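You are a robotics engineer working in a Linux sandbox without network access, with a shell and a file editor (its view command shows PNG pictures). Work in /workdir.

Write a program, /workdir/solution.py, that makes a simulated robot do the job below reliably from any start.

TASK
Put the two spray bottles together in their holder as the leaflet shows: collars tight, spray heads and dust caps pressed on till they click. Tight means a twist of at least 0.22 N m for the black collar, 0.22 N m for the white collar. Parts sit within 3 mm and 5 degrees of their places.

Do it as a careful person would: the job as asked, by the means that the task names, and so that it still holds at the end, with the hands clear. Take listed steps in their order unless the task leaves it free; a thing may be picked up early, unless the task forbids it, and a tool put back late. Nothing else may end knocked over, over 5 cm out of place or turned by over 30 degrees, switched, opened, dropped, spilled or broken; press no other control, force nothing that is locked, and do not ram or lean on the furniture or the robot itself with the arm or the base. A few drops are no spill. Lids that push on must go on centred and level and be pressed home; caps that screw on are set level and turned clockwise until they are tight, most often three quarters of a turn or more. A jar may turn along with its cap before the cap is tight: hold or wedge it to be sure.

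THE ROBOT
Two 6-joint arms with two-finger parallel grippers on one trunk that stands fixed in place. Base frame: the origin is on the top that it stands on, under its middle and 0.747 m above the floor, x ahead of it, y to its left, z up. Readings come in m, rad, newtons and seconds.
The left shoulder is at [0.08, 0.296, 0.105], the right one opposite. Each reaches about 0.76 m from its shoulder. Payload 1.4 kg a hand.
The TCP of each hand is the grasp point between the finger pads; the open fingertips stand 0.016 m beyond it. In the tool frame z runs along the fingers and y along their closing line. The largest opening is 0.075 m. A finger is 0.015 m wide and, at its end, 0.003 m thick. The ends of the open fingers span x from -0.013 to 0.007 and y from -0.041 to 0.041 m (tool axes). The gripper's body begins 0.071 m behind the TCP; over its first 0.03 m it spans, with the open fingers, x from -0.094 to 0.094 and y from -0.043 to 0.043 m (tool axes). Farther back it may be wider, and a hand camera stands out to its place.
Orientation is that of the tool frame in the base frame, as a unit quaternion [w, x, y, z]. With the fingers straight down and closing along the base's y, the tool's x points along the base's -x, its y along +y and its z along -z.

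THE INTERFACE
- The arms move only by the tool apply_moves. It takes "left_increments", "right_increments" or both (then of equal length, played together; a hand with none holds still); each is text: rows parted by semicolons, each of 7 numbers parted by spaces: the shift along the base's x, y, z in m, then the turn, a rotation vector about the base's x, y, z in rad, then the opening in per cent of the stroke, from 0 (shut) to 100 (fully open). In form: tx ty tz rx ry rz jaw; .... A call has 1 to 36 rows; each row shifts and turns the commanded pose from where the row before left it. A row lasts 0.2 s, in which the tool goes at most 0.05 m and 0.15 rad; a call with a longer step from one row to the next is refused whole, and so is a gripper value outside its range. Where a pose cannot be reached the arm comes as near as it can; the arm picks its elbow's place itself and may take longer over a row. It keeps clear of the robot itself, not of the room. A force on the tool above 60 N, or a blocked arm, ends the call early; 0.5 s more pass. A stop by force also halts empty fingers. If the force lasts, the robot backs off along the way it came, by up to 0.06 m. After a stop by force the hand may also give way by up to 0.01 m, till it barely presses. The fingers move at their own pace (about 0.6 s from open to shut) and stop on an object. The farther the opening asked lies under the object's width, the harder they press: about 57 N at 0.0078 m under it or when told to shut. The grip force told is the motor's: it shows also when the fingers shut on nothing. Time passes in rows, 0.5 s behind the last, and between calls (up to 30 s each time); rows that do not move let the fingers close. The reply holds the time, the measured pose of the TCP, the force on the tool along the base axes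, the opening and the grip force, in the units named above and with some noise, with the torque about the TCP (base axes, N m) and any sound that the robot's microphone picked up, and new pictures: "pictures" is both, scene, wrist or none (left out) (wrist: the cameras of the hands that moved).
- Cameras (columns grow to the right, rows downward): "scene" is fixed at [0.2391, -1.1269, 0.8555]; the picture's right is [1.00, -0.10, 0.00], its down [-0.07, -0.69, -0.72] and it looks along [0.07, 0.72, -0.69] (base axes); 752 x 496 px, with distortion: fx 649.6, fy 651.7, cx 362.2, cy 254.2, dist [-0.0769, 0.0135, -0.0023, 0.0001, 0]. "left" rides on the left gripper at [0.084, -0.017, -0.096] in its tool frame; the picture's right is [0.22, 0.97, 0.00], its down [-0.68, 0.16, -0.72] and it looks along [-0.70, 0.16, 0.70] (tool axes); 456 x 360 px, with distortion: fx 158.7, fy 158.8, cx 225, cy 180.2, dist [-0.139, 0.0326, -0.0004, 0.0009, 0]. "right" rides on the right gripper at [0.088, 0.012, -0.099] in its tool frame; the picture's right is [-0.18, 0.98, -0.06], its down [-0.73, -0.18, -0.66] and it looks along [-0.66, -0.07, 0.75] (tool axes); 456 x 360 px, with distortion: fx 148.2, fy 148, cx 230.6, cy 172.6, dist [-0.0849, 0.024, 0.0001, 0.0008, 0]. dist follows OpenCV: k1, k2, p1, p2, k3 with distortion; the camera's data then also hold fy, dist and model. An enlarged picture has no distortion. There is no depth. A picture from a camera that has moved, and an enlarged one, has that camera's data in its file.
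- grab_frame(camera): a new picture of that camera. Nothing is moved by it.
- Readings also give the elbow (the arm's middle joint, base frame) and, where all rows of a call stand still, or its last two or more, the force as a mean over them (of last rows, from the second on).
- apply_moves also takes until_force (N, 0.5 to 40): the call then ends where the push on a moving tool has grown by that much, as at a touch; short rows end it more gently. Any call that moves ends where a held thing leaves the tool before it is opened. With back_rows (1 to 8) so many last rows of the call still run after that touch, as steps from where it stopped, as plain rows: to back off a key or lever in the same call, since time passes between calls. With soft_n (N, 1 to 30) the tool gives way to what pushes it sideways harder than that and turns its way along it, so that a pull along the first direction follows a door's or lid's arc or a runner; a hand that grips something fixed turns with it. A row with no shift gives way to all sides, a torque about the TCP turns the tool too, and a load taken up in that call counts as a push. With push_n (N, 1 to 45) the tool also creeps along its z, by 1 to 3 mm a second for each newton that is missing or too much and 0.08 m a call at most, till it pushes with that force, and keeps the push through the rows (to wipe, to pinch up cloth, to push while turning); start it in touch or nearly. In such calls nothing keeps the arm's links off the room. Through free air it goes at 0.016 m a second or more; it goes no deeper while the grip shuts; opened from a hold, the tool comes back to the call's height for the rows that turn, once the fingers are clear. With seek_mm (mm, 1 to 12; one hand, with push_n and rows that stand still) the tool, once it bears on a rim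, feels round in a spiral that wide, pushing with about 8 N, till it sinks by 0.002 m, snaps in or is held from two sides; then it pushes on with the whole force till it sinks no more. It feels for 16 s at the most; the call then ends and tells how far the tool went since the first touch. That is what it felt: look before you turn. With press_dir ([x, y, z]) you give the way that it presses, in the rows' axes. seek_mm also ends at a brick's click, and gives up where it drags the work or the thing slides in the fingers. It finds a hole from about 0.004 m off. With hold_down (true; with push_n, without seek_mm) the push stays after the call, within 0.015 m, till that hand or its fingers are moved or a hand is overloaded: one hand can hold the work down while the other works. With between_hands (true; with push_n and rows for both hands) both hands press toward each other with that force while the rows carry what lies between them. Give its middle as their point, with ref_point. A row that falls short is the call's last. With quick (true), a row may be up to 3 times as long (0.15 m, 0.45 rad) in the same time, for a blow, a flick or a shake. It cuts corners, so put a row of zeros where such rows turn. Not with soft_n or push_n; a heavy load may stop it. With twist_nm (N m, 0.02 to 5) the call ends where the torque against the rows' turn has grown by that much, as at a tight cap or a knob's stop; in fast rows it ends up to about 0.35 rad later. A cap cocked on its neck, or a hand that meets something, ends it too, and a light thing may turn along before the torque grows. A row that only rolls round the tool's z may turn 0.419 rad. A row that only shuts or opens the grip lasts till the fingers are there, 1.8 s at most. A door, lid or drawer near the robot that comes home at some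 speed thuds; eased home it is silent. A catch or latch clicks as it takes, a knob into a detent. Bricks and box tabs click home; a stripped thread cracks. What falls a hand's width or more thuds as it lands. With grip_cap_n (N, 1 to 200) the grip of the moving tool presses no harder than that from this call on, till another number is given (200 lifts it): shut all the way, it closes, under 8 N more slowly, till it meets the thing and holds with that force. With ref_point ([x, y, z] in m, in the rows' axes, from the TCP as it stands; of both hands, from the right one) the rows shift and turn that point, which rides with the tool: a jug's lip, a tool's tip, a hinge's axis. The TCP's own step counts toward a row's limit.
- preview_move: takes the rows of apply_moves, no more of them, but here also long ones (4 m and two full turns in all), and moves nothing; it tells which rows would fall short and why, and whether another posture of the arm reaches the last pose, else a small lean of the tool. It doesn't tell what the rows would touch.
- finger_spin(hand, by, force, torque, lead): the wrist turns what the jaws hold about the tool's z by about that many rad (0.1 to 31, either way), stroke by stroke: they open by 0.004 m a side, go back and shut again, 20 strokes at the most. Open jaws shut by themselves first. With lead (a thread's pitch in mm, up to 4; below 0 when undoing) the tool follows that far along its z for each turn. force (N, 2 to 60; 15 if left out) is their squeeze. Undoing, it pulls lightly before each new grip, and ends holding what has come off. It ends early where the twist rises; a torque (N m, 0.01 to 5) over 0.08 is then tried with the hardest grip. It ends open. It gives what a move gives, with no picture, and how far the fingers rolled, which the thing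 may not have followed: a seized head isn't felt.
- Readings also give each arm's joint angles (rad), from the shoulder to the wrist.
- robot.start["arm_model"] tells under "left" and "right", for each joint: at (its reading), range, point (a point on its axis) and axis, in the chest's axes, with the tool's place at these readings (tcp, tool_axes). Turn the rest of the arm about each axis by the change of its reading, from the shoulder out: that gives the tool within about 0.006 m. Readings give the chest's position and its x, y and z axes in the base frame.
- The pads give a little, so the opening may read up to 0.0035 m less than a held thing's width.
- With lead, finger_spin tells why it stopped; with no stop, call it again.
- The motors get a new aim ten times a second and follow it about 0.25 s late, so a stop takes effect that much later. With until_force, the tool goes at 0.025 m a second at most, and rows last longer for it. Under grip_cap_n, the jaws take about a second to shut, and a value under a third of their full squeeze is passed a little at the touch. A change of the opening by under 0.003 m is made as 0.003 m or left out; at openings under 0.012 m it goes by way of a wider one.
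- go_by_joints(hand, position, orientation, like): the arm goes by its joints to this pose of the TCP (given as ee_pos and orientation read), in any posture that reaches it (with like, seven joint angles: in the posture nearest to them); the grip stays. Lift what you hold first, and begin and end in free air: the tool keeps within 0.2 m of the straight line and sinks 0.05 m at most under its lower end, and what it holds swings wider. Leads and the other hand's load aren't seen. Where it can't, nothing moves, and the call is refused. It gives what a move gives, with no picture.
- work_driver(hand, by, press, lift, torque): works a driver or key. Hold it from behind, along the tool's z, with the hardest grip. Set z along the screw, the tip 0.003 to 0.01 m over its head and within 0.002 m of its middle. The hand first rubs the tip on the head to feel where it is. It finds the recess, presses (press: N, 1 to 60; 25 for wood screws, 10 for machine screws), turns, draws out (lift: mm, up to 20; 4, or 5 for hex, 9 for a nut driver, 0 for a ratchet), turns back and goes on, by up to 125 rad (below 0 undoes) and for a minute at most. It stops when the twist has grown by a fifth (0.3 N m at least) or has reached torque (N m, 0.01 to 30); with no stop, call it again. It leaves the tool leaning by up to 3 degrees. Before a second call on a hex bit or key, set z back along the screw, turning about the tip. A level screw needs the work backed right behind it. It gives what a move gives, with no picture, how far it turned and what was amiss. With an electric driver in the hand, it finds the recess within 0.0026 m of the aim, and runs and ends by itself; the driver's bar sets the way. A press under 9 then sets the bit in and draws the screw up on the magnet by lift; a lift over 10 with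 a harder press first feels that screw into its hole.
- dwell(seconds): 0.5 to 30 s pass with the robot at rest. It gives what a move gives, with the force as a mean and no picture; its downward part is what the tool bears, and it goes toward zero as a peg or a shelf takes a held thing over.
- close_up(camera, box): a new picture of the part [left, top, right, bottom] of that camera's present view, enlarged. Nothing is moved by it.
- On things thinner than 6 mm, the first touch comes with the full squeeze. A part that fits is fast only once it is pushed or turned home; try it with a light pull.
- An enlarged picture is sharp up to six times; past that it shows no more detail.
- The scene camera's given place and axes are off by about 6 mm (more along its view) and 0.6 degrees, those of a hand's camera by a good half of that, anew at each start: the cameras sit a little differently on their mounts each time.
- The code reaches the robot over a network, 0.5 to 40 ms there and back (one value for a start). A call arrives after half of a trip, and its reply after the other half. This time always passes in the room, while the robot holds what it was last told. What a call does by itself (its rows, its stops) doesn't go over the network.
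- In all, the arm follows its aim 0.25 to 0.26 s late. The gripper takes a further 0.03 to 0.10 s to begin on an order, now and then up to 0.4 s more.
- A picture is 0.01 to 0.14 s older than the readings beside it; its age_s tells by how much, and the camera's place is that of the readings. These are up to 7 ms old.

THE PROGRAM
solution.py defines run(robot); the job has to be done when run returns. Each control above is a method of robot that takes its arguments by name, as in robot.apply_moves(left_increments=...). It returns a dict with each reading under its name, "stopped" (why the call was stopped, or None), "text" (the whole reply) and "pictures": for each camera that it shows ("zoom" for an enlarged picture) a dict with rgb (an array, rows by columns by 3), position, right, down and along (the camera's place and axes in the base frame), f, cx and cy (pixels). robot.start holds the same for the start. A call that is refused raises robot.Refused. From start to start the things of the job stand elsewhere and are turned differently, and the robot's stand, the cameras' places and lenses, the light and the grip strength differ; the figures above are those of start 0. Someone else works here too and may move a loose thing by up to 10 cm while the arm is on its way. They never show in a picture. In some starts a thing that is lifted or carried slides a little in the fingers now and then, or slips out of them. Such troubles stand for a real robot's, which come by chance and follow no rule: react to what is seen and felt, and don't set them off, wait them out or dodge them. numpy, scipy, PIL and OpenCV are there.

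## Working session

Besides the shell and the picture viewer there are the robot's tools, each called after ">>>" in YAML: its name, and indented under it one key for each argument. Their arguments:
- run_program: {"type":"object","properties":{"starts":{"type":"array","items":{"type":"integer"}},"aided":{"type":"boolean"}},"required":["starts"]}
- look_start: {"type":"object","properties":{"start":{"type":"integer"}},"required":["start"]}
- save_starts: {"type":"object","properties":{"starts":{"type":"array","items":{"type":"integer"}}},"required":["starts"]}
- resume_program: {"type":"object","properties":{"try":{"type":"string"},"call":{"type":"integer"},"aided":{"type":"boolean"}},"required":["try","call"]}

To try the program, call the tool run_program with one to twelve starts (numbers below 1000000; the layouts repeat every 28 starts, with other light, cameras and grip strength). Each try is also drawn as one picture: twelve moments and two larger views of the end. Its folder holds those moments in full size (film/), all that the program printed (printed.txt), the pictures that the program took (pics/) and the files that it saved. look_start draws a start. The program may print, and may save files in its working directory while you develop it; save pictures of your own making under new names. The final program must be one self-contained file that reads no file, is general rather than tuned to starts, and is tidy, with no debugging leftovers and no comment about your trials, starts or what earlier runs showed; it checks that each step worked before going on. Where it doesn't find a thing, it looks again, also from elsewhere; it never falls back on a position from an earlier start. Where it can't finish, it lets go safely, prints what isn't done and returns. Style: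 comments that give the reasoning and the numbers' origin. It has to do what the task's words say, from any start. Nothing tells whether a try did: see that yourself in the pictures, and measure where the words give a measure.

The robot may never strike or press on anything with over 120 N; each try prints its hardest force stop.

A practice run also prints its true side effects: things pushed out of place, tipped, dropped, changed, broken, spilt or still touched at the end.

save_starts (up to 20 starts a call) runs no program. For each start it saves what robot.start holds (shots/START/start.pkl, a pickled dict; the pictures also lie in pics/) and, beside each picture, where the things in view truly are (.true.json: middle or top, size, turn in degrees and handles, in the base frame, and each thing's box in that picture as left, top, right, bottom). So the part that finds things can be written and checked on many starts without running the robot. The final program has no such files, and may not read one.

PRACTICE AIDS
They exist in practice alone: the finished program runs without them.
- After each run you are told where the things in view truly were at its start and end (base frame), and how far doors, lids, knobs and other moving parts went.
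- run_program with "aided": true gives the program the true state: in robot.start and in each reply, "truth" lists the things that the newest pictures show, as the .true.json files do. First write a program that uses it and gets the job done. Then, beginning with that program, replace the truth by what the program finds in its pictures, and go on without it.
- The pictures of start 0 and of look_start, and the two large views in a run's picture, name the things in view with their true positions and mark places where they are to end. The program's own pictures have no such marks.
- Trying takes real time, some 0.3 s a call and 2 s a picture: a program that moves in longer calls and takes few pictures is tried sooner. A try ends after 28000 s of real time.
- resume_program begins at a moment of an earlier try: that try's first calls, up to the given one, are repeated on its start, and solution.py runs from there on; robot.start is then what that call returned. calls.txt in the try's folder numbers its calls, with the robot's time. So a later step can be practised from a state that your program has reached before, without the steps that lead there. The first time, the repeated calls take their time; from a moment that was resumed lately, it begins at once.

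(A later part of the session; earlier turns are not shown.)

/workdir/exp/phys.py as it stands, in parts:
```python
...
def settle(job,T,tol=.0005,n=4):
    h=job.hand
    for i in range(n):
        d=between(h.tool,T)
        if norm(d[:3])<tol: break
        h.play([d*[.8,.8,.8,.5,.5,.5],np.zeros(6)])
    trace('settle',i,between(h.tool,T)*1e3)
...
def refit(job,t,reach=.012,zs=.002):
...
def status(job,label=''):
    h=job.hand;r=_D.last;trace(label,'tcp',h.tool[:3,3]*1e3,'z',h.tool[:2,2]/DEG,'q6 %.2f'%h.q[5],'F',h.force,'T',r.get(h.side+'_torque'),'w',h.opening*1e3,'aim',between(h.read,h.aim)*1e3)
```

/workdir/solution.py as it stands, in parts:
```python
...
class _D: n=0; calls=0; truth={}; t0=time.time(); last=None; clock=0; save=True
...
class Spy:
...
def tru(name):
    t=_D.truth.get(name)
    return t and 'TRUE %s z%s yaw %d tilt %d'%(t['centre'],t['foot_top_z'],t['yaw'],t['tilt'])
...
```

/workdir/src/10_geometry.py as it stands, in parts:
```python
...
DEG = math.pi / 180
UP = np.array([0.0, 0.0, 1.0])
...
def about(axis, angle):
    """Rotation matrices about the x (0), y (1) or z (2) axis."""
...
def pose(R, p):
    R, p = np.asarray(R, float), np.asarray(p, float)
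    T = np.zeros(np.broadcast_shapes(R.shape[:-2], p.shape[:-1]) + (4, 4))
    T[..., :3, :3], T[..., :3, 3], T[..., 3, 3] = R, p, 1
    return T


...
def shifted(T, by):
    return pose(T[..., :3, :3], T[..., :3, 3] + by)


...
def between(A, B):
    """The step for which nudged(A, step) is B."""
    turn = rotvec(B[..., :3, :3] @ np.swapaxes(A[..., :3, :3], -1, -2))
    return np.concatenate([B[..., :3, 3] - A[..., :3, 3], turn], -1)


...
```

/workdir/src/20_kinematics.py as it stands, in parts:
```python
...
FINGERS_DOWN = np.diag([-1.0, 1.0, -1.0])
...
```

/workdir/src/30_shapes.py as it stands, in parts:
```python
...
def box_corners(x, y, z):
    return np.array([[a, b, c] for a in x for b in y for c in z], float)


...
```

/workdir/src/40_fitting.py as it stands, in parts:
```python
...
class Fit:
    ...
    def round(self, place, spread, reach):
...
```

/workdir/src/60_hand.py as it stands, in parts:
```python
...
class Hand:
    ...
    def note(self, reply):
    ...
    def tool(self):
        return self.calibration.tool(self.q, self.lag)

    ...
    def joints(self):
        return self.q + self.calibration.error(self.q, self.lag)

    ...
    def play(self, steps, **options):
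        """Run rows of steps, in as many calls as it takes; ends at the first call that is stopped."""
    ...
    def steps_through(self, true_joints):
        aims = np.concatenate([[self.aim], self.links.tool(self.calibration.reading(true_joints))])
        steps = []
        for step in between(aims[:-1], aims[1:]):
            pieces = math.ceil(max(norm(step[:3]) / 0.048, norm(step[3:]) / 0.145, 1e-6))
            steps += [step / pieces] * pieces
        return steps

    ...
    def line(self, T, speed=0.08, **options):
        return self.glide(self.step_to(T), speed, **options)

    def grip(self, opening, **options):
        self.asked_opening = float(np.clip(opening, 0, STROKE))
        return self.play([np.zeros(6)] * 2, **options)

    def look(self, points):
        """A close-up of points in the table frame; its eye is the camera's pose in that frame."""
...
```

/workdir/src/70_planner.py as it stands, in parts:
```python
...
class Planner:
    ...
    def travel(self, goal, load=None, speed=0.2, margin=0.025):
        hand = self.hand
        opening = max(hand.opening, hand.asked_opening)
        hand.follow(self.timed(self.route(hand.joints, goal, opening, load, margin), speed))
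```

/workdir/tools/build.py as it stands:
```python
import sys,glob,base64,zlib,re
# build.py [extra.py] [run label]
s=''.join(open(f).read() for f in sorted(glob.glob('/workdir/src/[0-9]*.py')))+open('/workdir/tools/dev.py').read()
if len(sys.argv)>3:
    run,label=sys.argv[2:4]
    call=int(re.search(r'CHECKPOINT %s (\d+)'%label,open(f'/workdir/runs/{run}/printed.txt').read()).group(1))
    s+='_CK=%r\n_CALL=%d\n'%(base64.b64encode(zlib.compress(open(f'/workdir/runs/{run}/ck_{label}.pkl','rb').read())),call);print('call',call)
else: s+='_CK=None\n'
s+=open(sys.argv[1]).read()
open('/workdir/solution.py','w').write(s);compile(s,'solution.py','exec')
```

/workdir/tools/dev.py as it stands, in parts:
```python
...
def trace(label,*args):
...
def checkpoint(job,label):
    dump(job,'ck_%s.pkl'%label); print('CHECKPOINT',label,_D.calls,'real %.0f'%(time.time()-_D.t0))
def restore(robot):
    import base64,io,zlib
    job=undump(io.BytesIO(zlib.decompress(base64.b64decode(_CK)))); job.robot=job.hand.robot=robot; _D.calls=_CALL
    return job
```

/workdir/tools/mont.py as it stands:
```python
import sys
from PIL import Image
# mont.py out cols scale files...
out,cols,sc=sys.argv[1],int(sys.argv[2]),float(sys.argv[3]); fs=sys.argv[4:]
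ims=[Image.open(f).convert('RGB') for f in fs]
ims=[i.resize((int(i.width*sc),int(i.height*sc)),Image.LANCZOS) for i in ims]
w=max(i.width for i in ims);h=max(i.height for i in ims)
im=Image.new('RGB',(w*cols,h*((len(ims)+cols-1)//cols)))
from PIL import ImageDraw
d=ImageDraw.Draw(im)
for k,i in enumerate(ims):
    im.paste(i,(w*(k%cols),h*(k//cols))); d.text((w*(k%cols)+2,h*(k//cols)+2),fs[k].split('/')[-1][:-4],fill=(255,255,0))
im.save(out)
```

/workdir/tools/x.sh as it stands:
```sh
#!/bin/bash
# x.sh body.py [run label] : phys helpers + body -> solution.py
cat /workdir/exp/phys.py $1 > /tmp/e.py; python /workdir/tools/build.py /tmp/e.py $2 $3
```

```bash
cd /workdir/runs/010_start8 && sed -n '/CHECKPOINT bottles/,/CHECKPOINT blackset/p' printed.txt | grep -v settle | cut -c1-230 | sed 's/  */ /g'; ls *.jpg | tail -28 | tr '\n' ' '; python ../../tools/mont.py /tmp/m.png 4 0.8 $(ls *.jpg | tail -24 | head -12)
```

```text
CHECKPOINT bottles 99 real 76
#99 plan black spray pump [-80. -75. -70. -65. -60. -55. -50. -45. -40. -35. -30. 30. 35. 40. 45. 50. 55. 60. 65. 70. 75. 80.] -> 30.000 0.602
#101 see black spray pump [f13 s0.55 sh0.59 su0.8] [14.85 1.86 -0.41 -0.27 0.31 0. ] [ 558.85 -412.14 88.59]
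#103 see black spray pump [f14 s0.64 sh0.49 su0.1] [ 0.18 0.58 0.09 0.38 -0.09 -0. ] [ 559.03 -411.56 88.68]
#109 gripped 10.700 28.500 [0.05 0.09 0.25]
#110 inhand black spray pump [f15 s0.45 sh0.44 su0.3] [ 0.13 -0.39 -0.14 -2.32 13.84 1.3 ] axis [ 0.77 -0.15 57.29] mid [ 558.45 -411.9 44.48] TRUE [0.544, -0.414, 0.051] z[-0.002, 0.103] yaw 13 tilt 0 w 10.700
#112 inhand black spray pump [f16 s0.60 sh0.85 su0.8] [ 0.95 0.19 -1.21 1.4 -23.01 -0.55] axis [-0.53 0.18 57.29] mid [ 557.64 -411.07 137.35] TRUE [0.55, -0.415, 0.14] z[0.087, 0.192] yaw 13 tilt 0 w 10.700
#115 inhand black spray pump [f18 s0.62 sh0.85 su0.2] [ 0.22 0. 0.27 1.6 -6.41 -0.89] axis [ 0.06 0.08 57.3 ] mid [ 342.84 -337.14 145.28] TRUE [0.328, -0.34, 0.15] z[0.097, 0.202] yaw 13 tilt 1 w 10.700
#125 inhand black spray pump [f20 s0.59 sh0.74 su0.3] [ 0.27 0.07 -0.28 3.75 -18.17 -1.97] axis [-0.92 0.66 57.28] mid [ 341.75 -337.28 115.35] TRUE [0.327, -0.34, 0.119] z[0.067, 0.172] yaw 14 tilt 1 w 10.700
#133 at [-0.18 0.07 21.01] axis [ 0.28 -0.12] F [0.4 1.1 0.7] w 10.700 aim [ 0.06 1.56 0. -0.02 -3.82 4.39]
#134 at [-0.52 0.04 15.3 ] axis [ 0.28 -0.1 ] F [ 0.4 -0.4 -0.2] w 10.700 aim [ 0.36 1.06 0.7 0.4 -3.88 2.44]
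#135 at [-0.82 0.82 10.48] axis [ 0.39 -0.19] F [0.3 0.4 1. ] w 10.700 aim [ 0.66 0.26 0.5 -1.28 -5.73 0.12]
#136 at [0.56 0.41 6.96] axis [ 0.06 -0.08] F [-0.2 0. 0.5] w 10.700 aim [-0.54 1.16 -0.9 0.7 0.02 2.33]
#137 at [0.22 0.49 2.47] axis [ 0.04 -0.11] F [0.5 0.2 0.4] w 10.700 aim [-0.14 1.26 -1.4 0.33 0.5 4.43]
#138 at [ 3.92 -0.22 1.49] axis [-0.75 0.06] F [-0.8 0.7 2.4] w 10.700 aim [-3.64 1.86 -5.2 3.37 14.41 4.63]
#139 at [ 4.47 -0.26 1.18] axis [-1.44 0.18] F [-2.4 -0.3 7.1] w 10.700 aim [-4.04 1.66 -9.7 5.14 26.41 0.56]
#140 inhand black spray pump [f21 s0.36 sh0.48 su2.1] [ 2.73 0.14 -2.77 18.16 26.66 -9.87] axis [ 0.31 1.06 57.29] mid [ 340.92 -336.15 57.34] TRUE [0.331, -0.339, 0.061] z[0.008, 0.113] yaw 13 tilt 1 w 10.700
#144 see black spray pump [f22 s0.31 sh0.61 su0.4] [-3.12 -1.73 -0.15 1.1 0.4 -0. ] [ 337.43 -337.35 99.4 ]
#144 TRUE [0.326, -0.34, 0.061] z[0.008, 0.113] yaw 12 tilt 0 TRUE [0.521, -0.396, 0.035] z[-0.009, 0.079] yaw -39 tilt 0
#144 plan white spray pump [-70. -65. -60. -55. -50. -45. -40. -35. -30. 25. 30. 35. 40. 45. 50. 55. 60. 65. 70. 75. 80.] -> 25.000 0.503
#146 see white spray pump [f23 s0.53 sh0.60 su0.7] [13.49 2.69 -0.18 0.16 -0.2 -0. ] [ 512.49 -375.31 88.82]
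#148 see white spray pump [f24 s0.54 sh0.60 su0.3] [ 0.04 0.16 0.37 0.56 -0.07 0. ] [ 512.53 -375.16 89.19]
#153 gripped 10.700 27.800 [ 0.38 -0.36 1.07]
#154 inhand white spray pump [f25 s0.36 sh0.39 su1.8] [ -2.08 -1.25 0.47 -10.87 125.76 6.09] axis [ 6.93 -1.99 56.84] mid [ 510.46 -374.08 45.42] TRUE [0.5, -0.377, 0.051] z[-0.002, 0.104] yaw 38 tilt 0 w 10.700
#156 inhand white spray pump [f26 s0.58 sh0.82 su2.1] [ 2.22 0.39 -0.88 18.45 -152.96 -9.4 ] axis [-1.41 0.69 57.27] mid [ 513.63 -375.21 138.26] TRUE [0.498, -0.377, 0.144] z[0.091, 0.196] yaw 38 tilt 0 w 10.700
#159 inhand white spray pump [f28 s0.54 sh0.82 su0.5] [ 0.29 0.06 -0.86 -2.67 8.54 1.25] axis [ 0.6 -0.21 57.29] mid [ 392.69 -375.06 144.25] TRUE [0.379, -0.377, 0.148] z[0.095, 0.201] yaw 38 tilt 2 w 10.700
#165 inhand white spray pump [f30 s0.53 sh0.71 su0.5] [ 0.55 0.07 -0.54 2.18 -25.2 -0.87] axis [-1.15 0.43 57.28] mid [ 394. -375.99 113.57] TRUE [0.38, -0.379, 0.118] z[0.065, 0.17] yaw 38 tilt 1 w 10.700
#168 at [ 0.34 -0.15 20.7 ] axis [0.02 0.01] F [ 0. -0.1 0.8] w 10.700 aim [ 0.29 0.78 -1.77 1.84 0.33 -5.86]
#169 at [ 0.03 -0.31 13.87] axis [ 0.13 -0.02] F [ 1.2 -0.7 0.8] w 10.700 aim [ 0.69 1.28 0.03 1.35 -1.6 -3.86]
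#170 at [-0.05 -0.52 9.96] axis [ 0.13 -0.02] F [ 0.7 -0.3 1. ] w 10.700 aim [ 0.79 1.48 -1.07 1.35 -1.6 -3.86]
#171 at [ 0.13 -0.5 5.29] axis [ 0.02 -0.02] F [-1.4 0.3 0.2] w 10.700 aim [ 0.59 1.18 -1.37 1.51 0.37 -3.89]
#172 at [ 1.74 -1.07 2.38] axis [-0.31 0.12] F [0.5 0.8 1.4] w 10.700 aim [-0.91 1.78 -3.37 3.93 6.11 -3.67]
#173 at [ 2.43 -0.87 2.17] axis [-1. 0.18] F [-0.6 -0.5 6.7] w 10.700 aim [-1.41 1.68 -7.97 4.89 18.24 -3.72]
#174 inhand white spray pump [f31 s0.44 sh0.42 su0.5] [ 0.36 0.08 -0.56 -10.08 12.68 4.27] axis [-0.35 -0.55 57.29] mid [ 395.73 -375.93 57.07] TRUE [0.383, -0.379, 0.061] z[0.008, 0.114] yaw 38 tilt 1 w 10.700
#178 see white spray pump [f32 s0.56 sh0.62 su0.9] [-1.57 0.69 -1.22 -2.52 0.69 -0. ] [ 393.45 -375.53 98.56]
#178 TRUE [0.38, -0.378, 0.061] z[0.008, 0.113] yaw 38 tilt 0 TRUE [0.521, -0.396, 0.035] z[-0.009, 0.079] yaw -39 tilt 0
CHECKPOINT pumps 178 real 154
#178 plan black collar [-35. -30. -25. -20. -15. -10. -5. 0. 5. 10. 15. 20. 25. 30. 35. 40. 45.] -> 5.000 0.453
#180 see black collar [f33 s0.58 sh1.00 su1.0] [13.66 1.77 -2.77 0.36 -0.27 0. ] [ 251.66 -324.23 -2.77]
#182 see black collar [f34 s0.52 sh1.00 su0.5] [-0.28 -0.7 0.21 0.97 -0.93 -0. ] [ 251.37 -324.93 -2.56]
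#188 gripped 26.600 28.500 [-0.41 -1.05 3.09]
#189 inhand black collar [f35 s0.51 sh0.79 su1.2] [-1.73 -1.21 -0.89 6.69 -4.8 -0.96] axis [ 0.05 -0.5 57.29] mid [ 252.77 -324.07 -3.29] TRUE [0.24, -0.326, 0.001] z[-0.009, 0.011] yaw 160 tilt 0 w 26.600
#191 inhand black collar [f36 s0.53 sh0.79 su0.1] [-0.08 -0.03 0.08 -0.65 -0.73 0.05] axis [ 0.33 -0.47 57.29] mid [ 251.3 -325.55 40.23] TRUE [0.238, -0.327, 0.044] z[0.034, 0.055] yaw 161 tilt 1 w 26.600
#193 inhand black collar [f37 s0.49 sh0.79 su0.1] [-0.1 -0.03 0.14 -0.31 -0.16 0.01] axis [ 0.31 0.18 57.29] mid [ 338.94 -338.8 123.94] TRUE [0.323, -0.341, 0.129] z[0.119, 0.14] yaw -140 tilt 0 w 26.600
#205 at [ 0.27 -1.58 13.3 ] axis [-0.15 -0.08] F [ 0.7 -0.3 0.8] w 26.600 aim [ 0.57 1.62 -0.89 -3.68 1.14 0.55]
#206 at [ 0.81 -2.31 11.43] axis [-0.26 -0.06] F [ 1.6 -0.8 1.2] w 26.600 aim [ 0.07 2.32 -1.99 -3.53 3.13 0.53]
#207 at [ 0.03 -2.17 10.9 ] axis [-0.15 -0.08] F [1.6 0.6 4.8] w 26.600 aim [ 0.77 1.82 -4.49 -3.68 1.14 0.55]
#208 inhand black collar [f39 s0.51 sh0.74 su0.1] [ 0.05 -0.01 -0.12 3.46 -4.89 -0.3 ] axis [-0.35 0.19 57.29] mid [ 340.88 -338.09 93.75] TRUE [0.325, -0.34, 0.099] z[0.089, 0.109] yaw -140 tilt 0 w 26.600
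CHECKPOINT blackset 209 real 175
f023a_see_white_spray_pump.jpg f024a_see_white_spray_pump.jpg f025a_inhand_white_spray_pump.jpg f026a_inhand_white_spray_pump.jpg f027s_pump.jpg f028a_inhand_white_spray_pump.jpg f029s_pump.jpg f030a_inhand_white_spray_pump.jpg f031a_inhand_white_spray_pump.jpg f032a_see_white_spray_pump.jpg f033a_see_black_collar.jpg f034a_see_black_collar.jpg f035a_inhand_black_collar.jpg f036a_inhand_black_collar.jpg f037a_inhand_black_collar.jpg f038s_collar.jpg f039a_inhand_black_collar.jpg f040s_collar.jpg f041a_see_black_collar.jpg f042a_see_white_collar.jpg f043a_see_white_collar.jpg f044a_inhand_white_collar.jpg f045a_inhand_white_collar.jpg f046a_inhand_white_collar.jpg f047s_collar.jpg f048a_inhand_white_collar.jpg f049s_collar.jpg f050a_see_white_collar.jpg 
```

View /tmp/m.png

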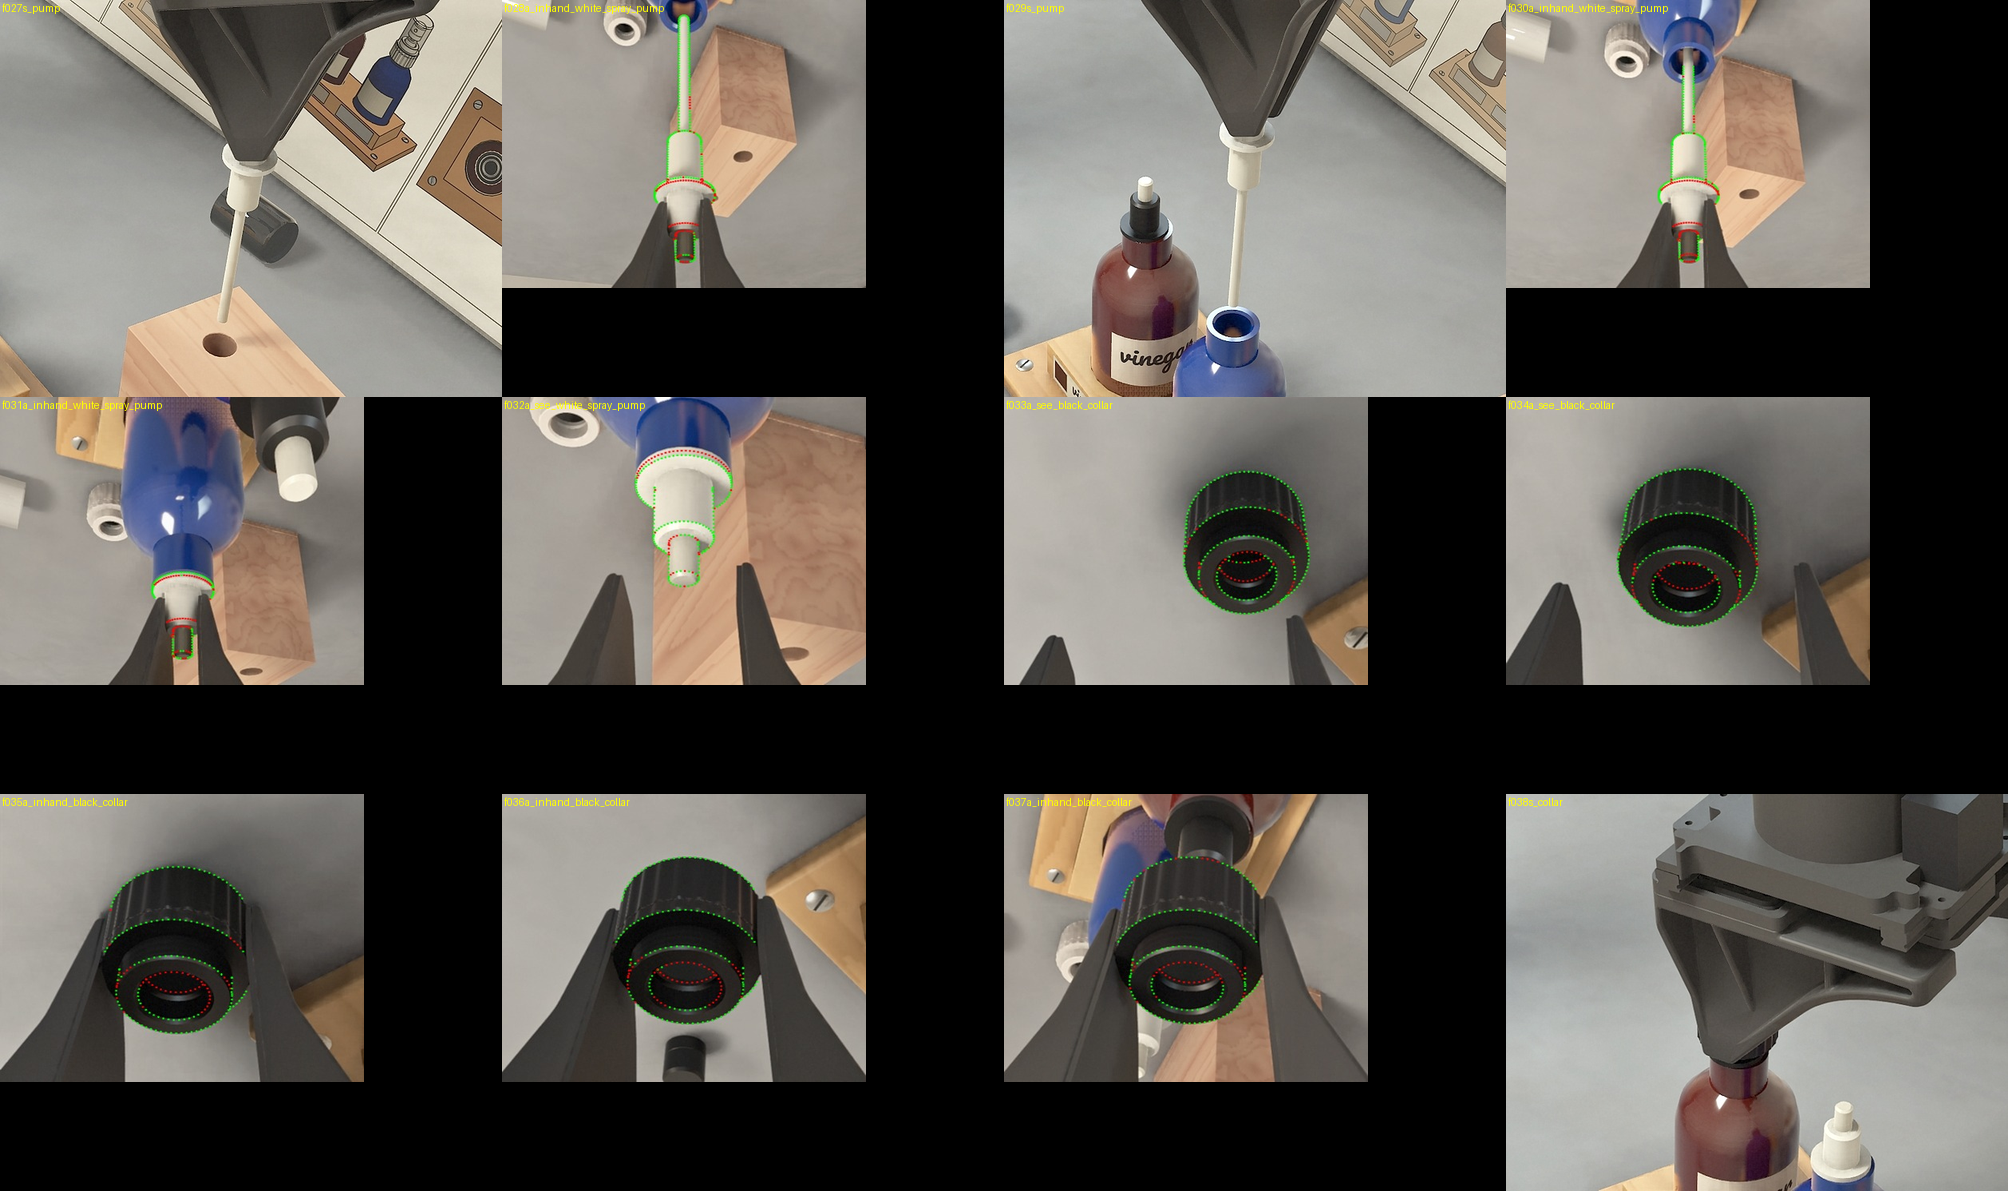

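```bash
cd /workdir && cat >> exp/phys.py <<'E'
def vertical(job,p,q6=0.):
    psi=np.arange(0,360,2)*DEG;T=pose(about(2,psi)@FINGERS_DOWN,p);q=job.calibration.joints(T)
    return T[np.nanargmin(np.abs(q[:,5]-q6))]
def truths(job,*names):
    job.hand.look(job.hand.tool[:3,3]+box_corners((-.05,.05),(-.05,.05),(-.12,.02)));trace('   ',*[tru(n) for n in names])
E
cat > exp/e4.py <<'E'
def run(robot):
    robot=Spy(robot);job=restore(robot);h=job.hand;s=job.calibration.scale;P=job.P
    for n,b,p in(('white collar','blue glass bottle','white spray pump'),('black collar','amber glass bottle','black spray pump')):
        t=P[n];T=vertical(job,t.pose[:3,3]+UP*.016)
        h.asked_opening=.045
        job.planner.travel(job.calibration.joints(shifted(T,UP*.03)));refit(job,t,.004,.001);T[:2,3]=t.pose[:2,3];h.line(T,.04);settle(job,T);status(job,'ready');truths(job,n,b)
        checkpoint(job,n[:5]+'ready')
        if n[0]=='w':
            for by in (1,2,3,6,3):
                r=h.note(robot.finger_spin(hand=h.side,by=by,force=25,torque=.3,lead=2.5));status(job,'spun');truths(job,n,b,p)
            h.aim=h.read;h.play([np.r_[0,0,.01,0,0,0]]*3+[np.zeros(6)]);status(job,'up')
        else:
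            for k in range(5):
                h.grip(0,grip_cap_n=200)
                for i in range(3):
                    r=h.play([np.r_[0,0,0,0,0,-.1]]*4+[np.zeros(6)]*2);status(job,'turn');truths(job,n,b)
                    if abs(r['right_torque'][2])>.35: break
                h.grip(.04);h.line(T);settle(job,T)
                if abs(r['right_torque'][2])>.35: break
            h.line(shifted(T,UP*.04))
    checkpoint(job,'spun')
E
tools/x.sh exp/e4.py 010_start8 collars
```

```text
call 254
```

>>> resume_program:
  try: "010_start8"
  call: 254
  aided: true

```text
start 8: the program ran to its end; ended at 537 s after 93 calls; force stops 0; side effects: the hand isn't clear of mist vinegar collar; picture: runs/011_start8/film.png
truly, at the start (base frame, m): amber glass bottle middle [0.29, -0.251, 0.036], turned 67.0 degrees; black spray pump middle [0.544, -0.414, 0.051], turned 13.0 degrees; blue glass bottle middle [0.431, -0.306, 0.036], turned 78.0 degrees; white spray pump middle [0.499, -0.378, 0.051], turned 38.0 degrees; black collar middle [0.238, -0.326, 0.001], turned 161.0 degrees; black spray head middle [0.255, -0.428, -0.002], turned -52.0 degrees; grey dust cap middle [0.479, -0.213, 0.003], turned -29.0 degrees; white collar middle [0.434, -0.438, 0.001], turned 13.0 degrees; white spray head middle [0.382, -0.544, -0.002], turned 159.0 degrees; clear dust cap middle [0.399, -0.492, 0.003], turned -132.0 degrees; pump rack middle [0.521, -0.396, 0.035], turned -39.0 degrees; leaflet middle [0.495, -0.061, 0.123], turned -31.0 degrees
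truly, at the end (base frame, m): amber glass bottle middle [0.328, -0.339, 0.044], turned 112.0 degrees; black spray pump middle [0.328, -0.339, 0.061], turned 78.0 degrees; blue glass bottle middle [0.38, -0.379, 0.044], turned -28.0 degrees; white spray pump middle [0.38, -0.379, 0.061], turned -99.0 degrees; black collar middle [0.328, -0.339, 0.096], turned -120.0 degrees; black spray head middle [0.255, -0.428, -0.002], turned -52.0 degrees; grey dust cap middle [0.479, -0.213, 0.003], turned -29.0 degrees; white collar middle [0.38, -0.379, 0.096], turned -70.0 degrees; white spray head middle [0.382, -0.544, -0.002], turned 159.0 degrees; clear dust cap middle [0.399, -0.492, 0.003], turned -132.0 degrees; pump rack middle [0.521, -0.396, 0.035], turned -39.0 degrees; leaflet middle [0.495, -0.061, 0.123], turned -31.0 degrees
0.002, 0.09] yaw -89 tilt 1
#311 turn tcp [ 343.43 -341.48  110.42] z [0.32 1.51] q6 0.65 F [ 0.04 -0.41  0.62] T [-0.02, 0.05, 0.0] w 27.000 aim [ 0.95  4.53 -0.31 13.52  2.88 -4.37]
#312     TRUE [0.329, -0.342, 0.096] z[0.086, 0.107] yaw 37 tilt 2 TRUE [0.329, -0.34, 0.044] z[-0.002, 0.09] yaw -109 tilt 2
#313 turn tcp [ 341.67 -343.14  110.52] z [0.82 2.29] q6 0.99 F [ 0.38 -0.43  0.54] T [-0.05, 0.01, 0.01] w 27.000 aim [ 2.75  5.03  0.49 17.16 -9.42 -7.97]
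#314     TRUE [0.327, -0.343, 0.096] z[0.085, 0.108] yaw 14 tilt 3 TRUE [0.328, -0.341, 0.044] z[-0.002, 0.091] yaw -127 tilt 3
#320 settle 3 [ 0.29  0.06 -0.27  2.86  0.16 -3.78]
#322 turn tcp [ 344.4  -338.47  108.63] z [-0.19  0.51] q6 0.31 F [-0.35 -0.33  0.38] T [-0.03, 0.06, 0.02] w 26.600 aim [ -0.67   2.8   -0.01   6.47   5.95 -12.61]
#323     TRUE [0.329, -0.34, 0.096] z[0.086, 0.106] yaw -7 tilt 1 TRUE [0.329, -0.34, 0.044] z[-0.002, 0.09] yaw -147 tilt 1
#324 turn tcp [ 343.13 -340.64  108.9 ] z [0.22 1.56] q6 0.65 F [ 0.9  -0.33  1.29] T [-0.06, 0.08, 0.02] w 26.600 aim [ 0.83  3.7   0.39 11.98  1.82 -9.53]
#325     TRUE [0.329, -0.342, 0.096] z[0.085, 0.107] yaw -30 tilt 2 TRUE [0.329, -0.34, 0.044] z[-0.002, 0.09] yaw -164 tilt 2
#326 turn tcp [ 341.41 -341.95  109.04] z [0.78 2.06] q6 1.00 F [ 1.08 -0.61  0.53] T [-0.09, 0.07, 0.02] w 26.600 aim [  2.63   3.9    1.19  21.26  -9.45 -10.58]
#327     TRUE [0.327, -0.342, 0.096] z[0.085, 0.107] yaw -52 tilt 2 TRUE [0.328, -0.341, 0.044] z[-0.002, 0.091] yaw 177 tilt 2
#333 settle 3 [ 0.29 -0.54 -0.51  0.95  2.25 -1.86]
#335 turn tcp [ 343.89 -336.97  108.96] z [-0.14  0.74] q6 0.32 F [0.3  0.05 0.4 ] T [0.03, 0.0, 0.02] w 26.300 aim [-0.02  0.56  0.17  2.79  6.92 -6.32]
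#336     TRUE [0.33, -0.34, 0.096] z[0.086, 0.106] yaw -75 tilt 1 TRUE [0.329, -0.34, 0.044] z[-0.002, 0.09] yaw 154 tilt 1
#337 turn tcp [ 343.22 -340.09  109.17] z [0.11 1.86] q6 0.65 F [ 1.29 -0.41  0.74] T [-0.06, 0.02, -0.01] w 26.300 aim [ 0.88  2.36  0.57  6.8  -0.15 -2.42]
#338     TRUE [0.329, -0.342, 0.096] z[0.086, 0.107] yaw -98 tilt 2 TRUE [0.329, -0.34, 0.044] z[-0.002, 0.091] yaw 134 tilt 2
#339 turn tcp [ 341.51 -341.33  109.21] z [0.69 2.14] q6 1.00 F [ 0.63 -0.41  0.16] T [-0.07, 0.08, 0.01] w 26.300 aim [  2.68   2.56   1.47  19.96 -10.96 -12.36]
#340     TRUE [0.328, -0.343, 0.096] z[0.085, 0.107] yaw -120 tilt 2 TRUE [0.328, -0.341, 0.044] z[-0.002, 0.091] yaw 112 tilt 2
#346 settle 3 [-0.52 -0.18  0.45 -2.71  4.45 -0.04]
CHECKPOINT spun 347 real 341
```

```bash
cd /workdir && cat > tools/p.sh <<'E'
#!/bin/bash
# p.sh [run] : compact printed.txt of (latest) run
d=${1:-$(ls /workdir/runs | tail -1)}; grep -v settle /workdir/runs/$d/printed.txt | sed 's/  */ /g;s/\[ /[/g' | cut -c1-${W:-330}
E
chmod +x tools/p.sh; tools/p.sh | head -32
```

```text
#256 see white collar [f1 s0.55 sh0.90 su0.5] [-0.71 -1.01 -0.44 0.03 0.4 0. ] [395.06 -377.42 92.94]
#261 ready tcp [395.72 -377.86 108.41] z [-0.03 0.13] q6 -0.04 F [0.2 0.1 -0.5] T [-0.02, 0.01, -0.01] w 44.800 aim [1.82 1.79 1.99 -8.02 0.69 -3.15]
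#262 TRUE [0.381, -0.378, 0.096] z[0.086, 0.106] yaw 68 tilt 0 TRUE [0.381, -0.378, 0.044] z[-0.002, 0.089] yaw 107 tilt 0
CHECKPOINT whiteready 262 real 124
#263 >> finger_spin fingers rolled: 0.995 | strokes: 1
#263 spun tcp [396.18 -378.4 109.03] z [-0.6 -0.44] q6 0.86 F [-0.28 0.08 -0.28] T [0.01, -0.01, 0.0] w 41.800 aim [2.22 0.89 2.69 66.51 -4.41 990.79]
#264 TRUE [0.381, -0.378, 0.096] z[0.086, 0.106] yaw 10 tilt 0 TRUE [0.381, -0.378, 0.044] z[-0.002, 0.089] yaw 50 tilt 0 TRUE [0.381, -0.378, 0.061] z[0.008, 0.113] yaw -18 tilt 0
#265 >> finger_spin fingers rolled: 2.007 | strokes: 3
#265 spun tcp [394.4 -375.16 100.23] z [-0.31 -0.43] q6 0.75 F [0.7 -0.12 0.27] T [-0.04, 0.01, 0.02] w 75.100 aim [3.72 -3.11 11.29 55.64 -0.04 856.3 ]
#266 TRUE [0.381, -0.378, 0.096] z[0.086, 0.106] yaw -103 tilt 0 TRUE [0.381, -0.378, 0.044] z[-0.002, 0.089] yaw -61 tilt 0 TRUE [0.381, -0.378, 0.061] z[0.008, 0.113] yaw -130 tilt 0
#267 >> finger_spin fingers rolled: 3.002 | strokes: 3
#267 spun tcp [393.26 -373.78 97.31] z [-0.37 -0.88] q6 0.60 F [0.3 -0.02 0.65] T [0.01, 0.04, -0.02] w 74.700 aim [4.82 -4.01 13.89 53.9 1.16 691.62]
#268 TRUE [0.381, -0.378, 0.096] z[0.086, 0.106] yaw 86 tilt 0 TRUE [0.381, -0.378, 0.044] z[-0.002, 0.089] yaw 127 tilt 0 TRUE [0.381, -0.378, 0.061] z[0.008, 0.113] yaw 58 tilt 0
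#269 >> finger_spin fingers rolled: 6.004 | strokes: 3
#269 spun tcp [395.22 -376.35 95.52] z [-0.88 -0.86] q6 0.32 F [-0.25 -0.07 0.34] T [-0.01, -0.01, 0.04] w 74.700 aim [2.62 -0.81 14.99 35.65 -10.46 377.06]
#270 TRUE [0.38, -0.378, 0.096] z[0.086, 0.106] yaw 102 tilt 0 TRUE [0.38, -0.378, 0.044] z[-0.002, 0.089] yaw 144 tilt 0 TRUE [0.38, -0.378, 0.061] z[0.008, 0.113] yaw 72 tilt 0
#271 >> finger_spin fingers rolled: 3.002 | strokes: 2
#271 spun tcp [395.35 -377.04 95.27] z [-1.76 -0.24] q6 1.12 F [0.49 0.04 0.37] T [0.0, 0.02, 0.0] w 74.700 aim [3.22 -0.91 16.79 94.28 -23.33 1253.43]
#272 TRUE [0.38, -0.379, 0.096] z[0.086, 0.106] yaw -70 tilt 0 TRUE [0.38, -0.379, 0.044] z[-0.002, 0.089] yaw -28 tilt 0 TRUE [0.38, -0.379, 0.061] z[0.008, 0.113] yaw -99 tilt 0
#273 up tcp [396.04 -378.3 124.94] z [-1.58 -0.55] q6 1.12 F [-0.2 0.7 1.7] T [0.0, 0.0, -0.03] w 44.800 aim [-0.8 1.2 0.4 5.47 3.16 -0.26]
#275 see black collar [f2 s0.51 sh0.86 su0.4] [1.82 1.5 -0.07 0.35 0.95 0. ] [343.35 -336.95 92.13]
#280 ready tcp [344.27 -338.06 107.81] z [0.12 -0.17] q6 -0.02 F [-0.2 -0.3 0.9] T [0.02, 0.02, 0.02] w 44.800 aim [-1.38 1.51 -1.24 -6.81 14.34 0.66]
#281 TRUE [0.329, -0.339, 0.096] z[0.086, 0.106] yaw -140 tilt 0 TRUE [0.329, -0.339, 0.044] z[-0.002, 0.089] yaw 48 tilt 0
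CHECKPOINT blackready 281 real 269
#283 turn tcp [344.8 -338.62 107.84] z [-0.14 0.72] q6 0.31 F [0.42 -0.22 0.32] T [-0.05, 0.01, 0.01] w 26.300 aim [-1.38 2.01 -1.04 4.01 9.57 -10.07]
#284 TRUE [0.329, -0.34, 0.096] z[0.086, 0.106] yaw -163 tilt 1 TRUE [0.329, -0.34, 0.044] z[-0.002, 0.09] yaw 29 tilt 1
#285 turn tcp [343.64 -340.84 107.83] z [0.32 1.51] q6 0.65 F [1.33 -0.97 1.12] T [-0.06, 0.0, 0.04] w 26.300 aim [0.02 3.01 -0.34 15.12 5.5 -8.84]
#286 TRUE [0.328, -0.341, 0.096] z[0.086, 0.107] yaw 174 tilt 2 TRUE [0.329, -0.34, 0.044] z[-0.002, 0.09] yaw 8 tilt 1
#287 turn tcp [342.18 -342.95 108.27] z [0.64 2.43] q6 1.00 F [0.34 -0.51 0.52] T [-0.08, 0.07, 0.0] w 26.300 aim [1.52 3.91 0.06 17.25 -10.99 -8.51]
#288 TRUE [0.328, -0.343, 0.097] z[0.086, 0.107] yaw 151 tilt 3 TRUE [0.328, -0.341, 0.044] z[-0.002, 0.091] yaw -9 tilt 2
#296 turn tcp [343.99 -338.32 108.68] z [-0.03 0.7 ] q6 0.31 F [0.63 -0.31 1.2 ] T [-0.07, 0.02, 0.07] w 26.600 aim [-1.01 2.7 -1.42 4.13 10.62 -6.45]
#297 TRUE [0.329, -0.34, 0.096] z[0.086, 0.107] yaw 128 tilt 1 TRUE [0.329, -0.34, 0.044] z[-0.002, 0.09] yaw -28 tilt 1
```

```bash
cd /workdir
cat >> exp/phys.py <<'E'
KP=np.array([80,80,80,10,10,10.])
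def loaded(job,T,F,M=(0,0,0),at=None):
    L=job.hand.links;q=job.calibration.joints(T)
    J=between(L.tool(q)[None],L.tool(q+1e-5*np.eye(6)))/1e-5
    M=np.array(M,float)+(0 if at is None else np.cross(at-T[:3,3],F))
    return q+J@np.r_[F,M]/KP
def fol(job,qs,z=2,**o):
    h=job.hand;return h.play(h.steps_through(np.array(qs))+[np.zeros(6)]*z,**o)
def yaws(job,a,b):
    job.hand.look(job.hand.tool[:3,3]+box_corners((-.05,.05),(-.05,.05),(-.12,.02)));A,B=_D.truth[a],_D.truth[b]
    return 'rel %d bottle %d tilt %d z %s'%((A['yaw']-B['yaw'])%360,B['yaw'],B['tilt'],A['foot_top_z'])
def brief(job,label=''):
    h=job.hand;r=_D.last;return '%s tcp %s z %s q6 %.2f F %s T %.2f'%(label,(h.tool[:3,3]*1e3).round(1),(h.tool[:2,2]/DEG).round(1),h.q[5],h.force.round(1),r[h.side+'_torque'][2])
E
cat > exp/e5.py <<'E'
def run(robot):
    robot=Spy(robot);job=restore(robot);h=job.hand;s=job.calibration.scale;P=job.P
    n,b='white collar','blue glass bottle';t=P[n]
    T=vertical(job,t.pose[:3,3]+UP*.017,-1.2)
    turn=lambda a:pose(about(2,-a)@T[:3,:3],T[:3,3])
    for N in (10,20,30,40):
        fol(job,[job.calibration.joints(turn(a)) for a in np.linspace(h.q[5]+1.2,0,18)]);settle(job,T)
        h.grip(0,grip_cap_n=200)
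        fol(job,[loaded(job,T,-UP*f) for f in np.linspace(0,N,6)]);trace(brief(job,'N%d'%N),yaws(job,n,b))
        for k in range(6):
            r=fol(job,[loaded(job,turn(.4*k+a),-UP*N) for a in (.1,.2,.3,.4)]);trace(brief(job),yaws(job,n,b))
            if abs(r['right_torque'][2])>.35: break
        fol(job,[loaded(job,turn(.4*k+.4),-UP*f) for f in np.linspace(N,0,4)]);h.grip(.045)
    checkpoint(job,'spun')
E
tools/x.sh exp/e5.py 011_start8 whiteready
```

```text
call 262
```

>>> resume_program:
  try: "011_start8"
  call: 262
  aided: true

```text
start 8: the program ran to its end; ended at 360 s after 85 calls; force stops 0; side effects: the hand isn't clear of mist soap pump; picture: runs/012_start8/film.png
truly, at the start (base frame, m): amber glass bottle middle [0.29, -0.251, 0.036], turned 67.0 degrees; black spray pump middle [0.544, -0.414, 0.051], turned 13.0 degrees; blue glass bottle middle [0.431, -0.306, 0.036], turned 78.0 degrees; white spray pump middle [0.499, -0.378, 0.051], turned 38.0 degrees; black collar middle [0.238, -0.326, 0.001], turned 161.0 degrees; black spray head middle [0.255, -0.428, -0.002], turned -52.0 degrees; grey dust cap middle [0.479, -0.213, 0.003], turned -29.0 degrees; white collar middle [0.434, -0.438, 0.001], turned 13.0 degrees; white spray head middle [0.382, -0.544, -0.002], turned 159.0 degrees; clear dust cap middle [0.399, -0.492, 0.003], turned -132.0 degrees; pump rack middle [0.521, -0.396, 0.035], turned -39.0 degrees; leaflet middle [0.495, -0.061, 0.123], turned -31.0 degrees
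truly, at the end (base frame, m): amber glass bottle middle [0.329, -0.339, 0.044], turned 48.0 degrees; black spray pump middle [0.329, -0.339, 0.061], turned 13.0 degrees; blue glass bottle middle [0.38, -0.379, 0.044], turned 104.0 degrees; white spray pump middle [0.38, -0.38, 0.061], turned 35.0 degrees; black collar middle [0.329, -0.339, 0.096], turned -140.0 degrees; black spray head middle [0.255, -0.428, -0.002], turned -52.0 degrees; grey dust cap middle [0.479, -0.213, 0.003], turned -29.0 degrees; white collar middle [0.38, -0.379, 0.092], turned -121.0 degrees; white spray head middle [0.382, -0.544, -0.002], turned 159.0 degrees; clear dust cap middle [0.399, -0.492, 0.003], turned -132.0 degrees; pump rack middle [0.521, -0.396, 0.035], turned -39.0 degrees; leaflet middle [0.495, -0.061, 0.123], turned -31.0 degrees
0.105]
#294  tcp [ 394.8 -376.9  108.3] z [-0.2  0.3] q6 -0.49 F [ 0.5  1.4 20.8] T -0.01 rel 138 bottle 106 tilt 0 z [0.084, 0.105]
#296  tcp [ 394.4 -377.2  108.3] z [-0. -0.] q6 -0.13 F [ 0.5  1.1 20.6] T 0.02 rel 115 bottle 106 tilt 0 z [0.084, 0.104]
#298  tcp [ 394.3 -378.6  108. ] z [-0.3 -0.2] q6 0.21 F [ 1.5  0.6 20.6] T 0.01 rel 93 bottle 106 tilt 0 z [0.084, 0.104]
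#300  tcp [ 393.8 -379.   108. ] z [-0.3 -0.3] q6 0.58 F [ 1.9 -0.8 20.5] T 0.02 rel 70 bottle 106 tilt 0 z [0.084, 0.104]
#302  tcp [ 392.9 -379.1  107.5] z [-0.4 -0.3] q6 0.94 F [ 1.6  0.1 20.9] T 0.00 rel 47 bottle 106 tilt 0 z [0.083, 0.104]
#309 settle 3 [ 0.26 -0.62 -2.07 -1.64 -1.16 -1.48]
#312 N30 tcp [ 391.2 -375.5  105.9] z [-0.7  0.9] q6 -1.22 F [ 0.6  0.9 30.1] T 0.01 rel 47 bottle 105 tilt 0 z [0.083, 0.104]
#314  tcp [ 392.  -375.7  105.7] z [-0.8  0.6] q6 -0.85 F [-0.1  0.2 29.2] T 0.04 rel 25 bottle 105 tilt 0 z [0.083, 0.104]
#316  tcp [ 392.7 -376.4  105.7] z [-0.9  0.5] q6 -0.49 F [-0.6  1.3 28.5] T 0.01 rel 2 bottle 105 tilt 0 z [0.083, 0.103]
#318  tcp [ 392.8 -377.2  105.8] z [-0.8  0.3] q6 -0.14 F [-0.7  0.7 29.1] T 0.02 rel 339 bottle 105 tilt 0 z [0.083, 0.103]
#320  tcp [ 392.4 -378.1  106.4] z [-1. -0.] q6 0.22 F [ 0.6  0.3 30. ] T 0.01 rel 317 bottle 105 tilt 0 z [0.083, 0.103]
#322  tcp [ 391.8 -378.7  105.7] z [-1.2  0.2] q6 0.58 F [ 0.6  0.4 29. ] T 0.01 rel 294 bottle 105 tilt 0 z [0.083, 0.103]
#324  tcp [ 391.2 -378.4  104.9] z [-1.4  0.2] q6 0.95 F [ 1.4  0.1 29.5] T 0.00 rel 271 bottle 105 tilt 0 z [0.082, 0.103]
#330 settle 3 [-0.11 -0.31 -0.26  0.96 -1.8  -2.96]
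#333 N40 tcp [ 392.5 -374.7  102.9] z [-1.3  1.4] q6 -1.22 F [-0.8  1.5 37.8] T 0.01 rel 270 bottle 105 tilt 0 z [0.082, 0.103]
#335  tcp [ 393.2 -375.1  102.6] z [-1.3  1.2] q6 -0.85 F [-2.1  0.9 36.5] T 0.04 rel 248 bottle 105 tilt 0 z [0.082, 0.103]
#337  tcp [ 393.6 -375.7  102.5] z [-1.1  0.8] q6 -0.49 F [-1.3  0.6 36.6] T 0.00 rel 226 bottle 105 tilt 0 z [0.082, 0.102]
#339  tcp [ 393.9 -376.8  102.2] z [-1.3  0.5] q6 -0.14 F [-0.1  0.7 37.1] T 0.00 rel 203 bottle 105 tilt 0 z [0.082, 0.102]
#341  tcp [ 393. -378.  102.] z [-1.3  0.2] q6 0.22 F [ 0.1  0.9 37.2] T 0.00 rel 180 bottle 105 tilt 0 z [0.082, 0.102]
#343  tcp [ 392.  -378.8  102. ] z [-1.5  0.3] q6 0.58 F [ 1.7  0.4 37.9] T 0.02 rel 157 bottle 105 tilt 0 z [0.081, 0.102]
#345  tcp [ 391.3 -378.5  101.6] z [-1.8  0.2] q6 0.94 F [ 0.7  0.1 36.5] T -0.03 rel 135 bottle 105 tilt 0 z [0.081, 0.102]
CHECKPOINT spun 347 real 127
```

```bash
cd /workdir && tools/p.sh | head -16
```

```text
#268 N10 tcp [393.9 -377. 109.3] z [-0.1 0.3] q6 -1.22 F [-0. 0.4 11.9] T 0.02 rel 321 bottle 107 tilt 1 z [0.086, 0.106]
#270 tcp [393.7 -376.5 109.3] z [-0. 0.] q6 -0.85 F [-1.7 1.2 9.6] T 0.02 rel 298 bottle 107 tilt 0 z [0.086, 0.106]
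#272 tcp [394. -376.4 109.1] z [-0.3 -0.1] q6 -0.49 F [-1.5 0.6 9.3] T -0.03 rel 275 bottle 107 tilt 0 z [0.085, 0.106]
#274 tcp [393.5 -377.1 109. ] z [-0.4 0.2] q6 -0.13 F [-0.2 0.9 10. ] T 0.02 rel 253 bottle 107 tilt 1 z [0.085, 0.106]
#276 tcp [393.3 -377. 108.9] z [-0.4 0.1] q6 0.22 F [0.1 0.9 10.4] T 0.00 rel 230 bottle 107 tilt 1 z [0.085, 0.106]
#278 tcp [393.6 -377.1 108.5] z [-0.7 0.3] q6 0.58 F [-0.1 1.6 9.3] T 0.01 rel 207 bottle 107 tilt 1 z [0.085, 0.106]
#280 tcp [393. -376.4 108.4] z [-0.5 0.2] q6 0.95 F [1.5 0.9 10.2] T -0.03 rel 184 bottle 107 tilt 0 z [0.085, 0.105]
#290 N20 tcp [394.2 -375.9 108.9] z [-0.3 0.6] q6 -1.22 F [0.4 1.8 20.9] T 0.02 rel 184 bottle 106 tilt 1 z [0.085, 0.105]
#292 tcp [394.5 -375.8 108.6] z [-0. 0.] q6 -0.85 F [-0.7 1.7 20.5] T 0.02 rel 162 bottle 106 tilt 0 z [0.084, 0.105]
#294 tcp [394.8 -376.9 108.3] z [-0.2 0.3] q6 -0.49 F [0.5 1.4 20.8] T -0.01 rel 138 bottle 106 tilt 0 z [0.084, 0.105]
#296 tcp [394.4 -377.2 108.3] z [-0. -0.] q6 -0.13 F [0.5 1.1 20.6] T 0.02 rel 115 bottle 106 tilt 0 z [0.084, 0.104]
#298 tcp [394.3 -378.6 108. ] z [-0.3 -0.2] q6 0.21 F [1.5 0.6 20.6] T 0.01 rel 93 bottle 106 tilt 0 z [0.084, 0.104]
#300 tcp [393.8 -379. 108. ] z [-0.3 -0.3] q6 0.58 F [1.9 -0.8 20.5] T 0.02 rel 70 bottle 106 tilt 0 z [0.084, 0.104]
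#302 tcp [392.9 -379.1 107.5] z [-0.4 -0.3] q6 0.94 F [1.6 0.1 20.9] T 0.00 rel 47 bottle 106 tilt 0 z [0.083, 0.104]
#312 N30 tcp [391.2 -375.5 105.9] z [-0.7 0.9] q6 -1.22 F [0.6 0.9 30.1] T 0.01 rel 47 bottle 105 tilt 0 z [0.083, 0.104]
#314 tcp [392. -375.7 105.7] z [-0.8 0.6] q6 -0.85 F [-0.1 0.2 29.2] T 0.04 rel 25 bottle 105 tilt 0 z [0.083, 0.104]
```

```bash
cd /workdir && cat > exp/e6.py <<'E'
def run(robot):
    robot=Spy(robot);job=restore(robot);h=job.hand;s=job.calibration.scale;P=job.P
    n,b='white collar','blue glass bottle';t=P[n]
    T=vertical(job,t.pose[:3,3]+UP*.012,-1.2)
    turn=lambda a:pose(about(2,-a)@T[:3,:3],T[:3,3])
    done=False
    for N in (15,15,15,15,15):
        fol(job,[job.calibration.joints(turn(a)) for a in np.linspace(h.q[5]+1.2,0,18)]);settle(job,T)
        h.grip(0,grip_cap_n=200)
        fol(job,[loaded(job,T,-UP*f) for f in np.linspace(0,N,6)])
        for k in range(8):
            r=fol(job,[loaded(job,turn(.2*k+a),-UP*N) for a in (.1,.2)]);trace(brief(job)[-8:],yaws(job,n,b))
            if abs(r['right_torque'][2])>.1: done=True;break
        a=.2*k+.2
        fol(job,[loaded(job,turn(a),-UP*f) for f in np.linspace(N,0,4)]);h.grip(.045)
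        if done: break
    checkpoint(job,'snug')
    for N in (10,20,30,40,50):
        fol(job,[job.calibration.joints(turn(a)) for a in np.linspace(h.q[5]+1.2,0,18)]);settle(job,T)
        h.grip(0,grip_cap_n=200)
        fol(job,[loaded(job,T,-UP*f) for f in np.linspace(0,N,6)])
        for k in range(5):
            r=fol(job,[loaded(job,turn(.1*k+a),-UP*N) for a in (.05,.1)]);trace(brief(job),yaws(job,n,b))
            if abs(r['right_torque'][2])>.6: break
        fol(job,[loaded(job,turn(.1*k+.1),-UP*f) for f in np.linspace(N,0,4)]);h.grip(.045)
    h.line(shifted(h.tool,UP*.04))
    checkpoint(job,'spun');print('.\n'*1000)
E
tools/x.sh exp/e6.py 012_start8 spun; sed -i 's/grep -v settle/grep -v -e settle -e "^.$"/' tools/p.sh; sed -i "s/print('.\\\\n'\*1000)/print(' '*2000)/" solution.py exp/e6.py; tail -1 solution.py
```

```text
call 347
    checkpoint(job,'spun');print(' '*2000)
```

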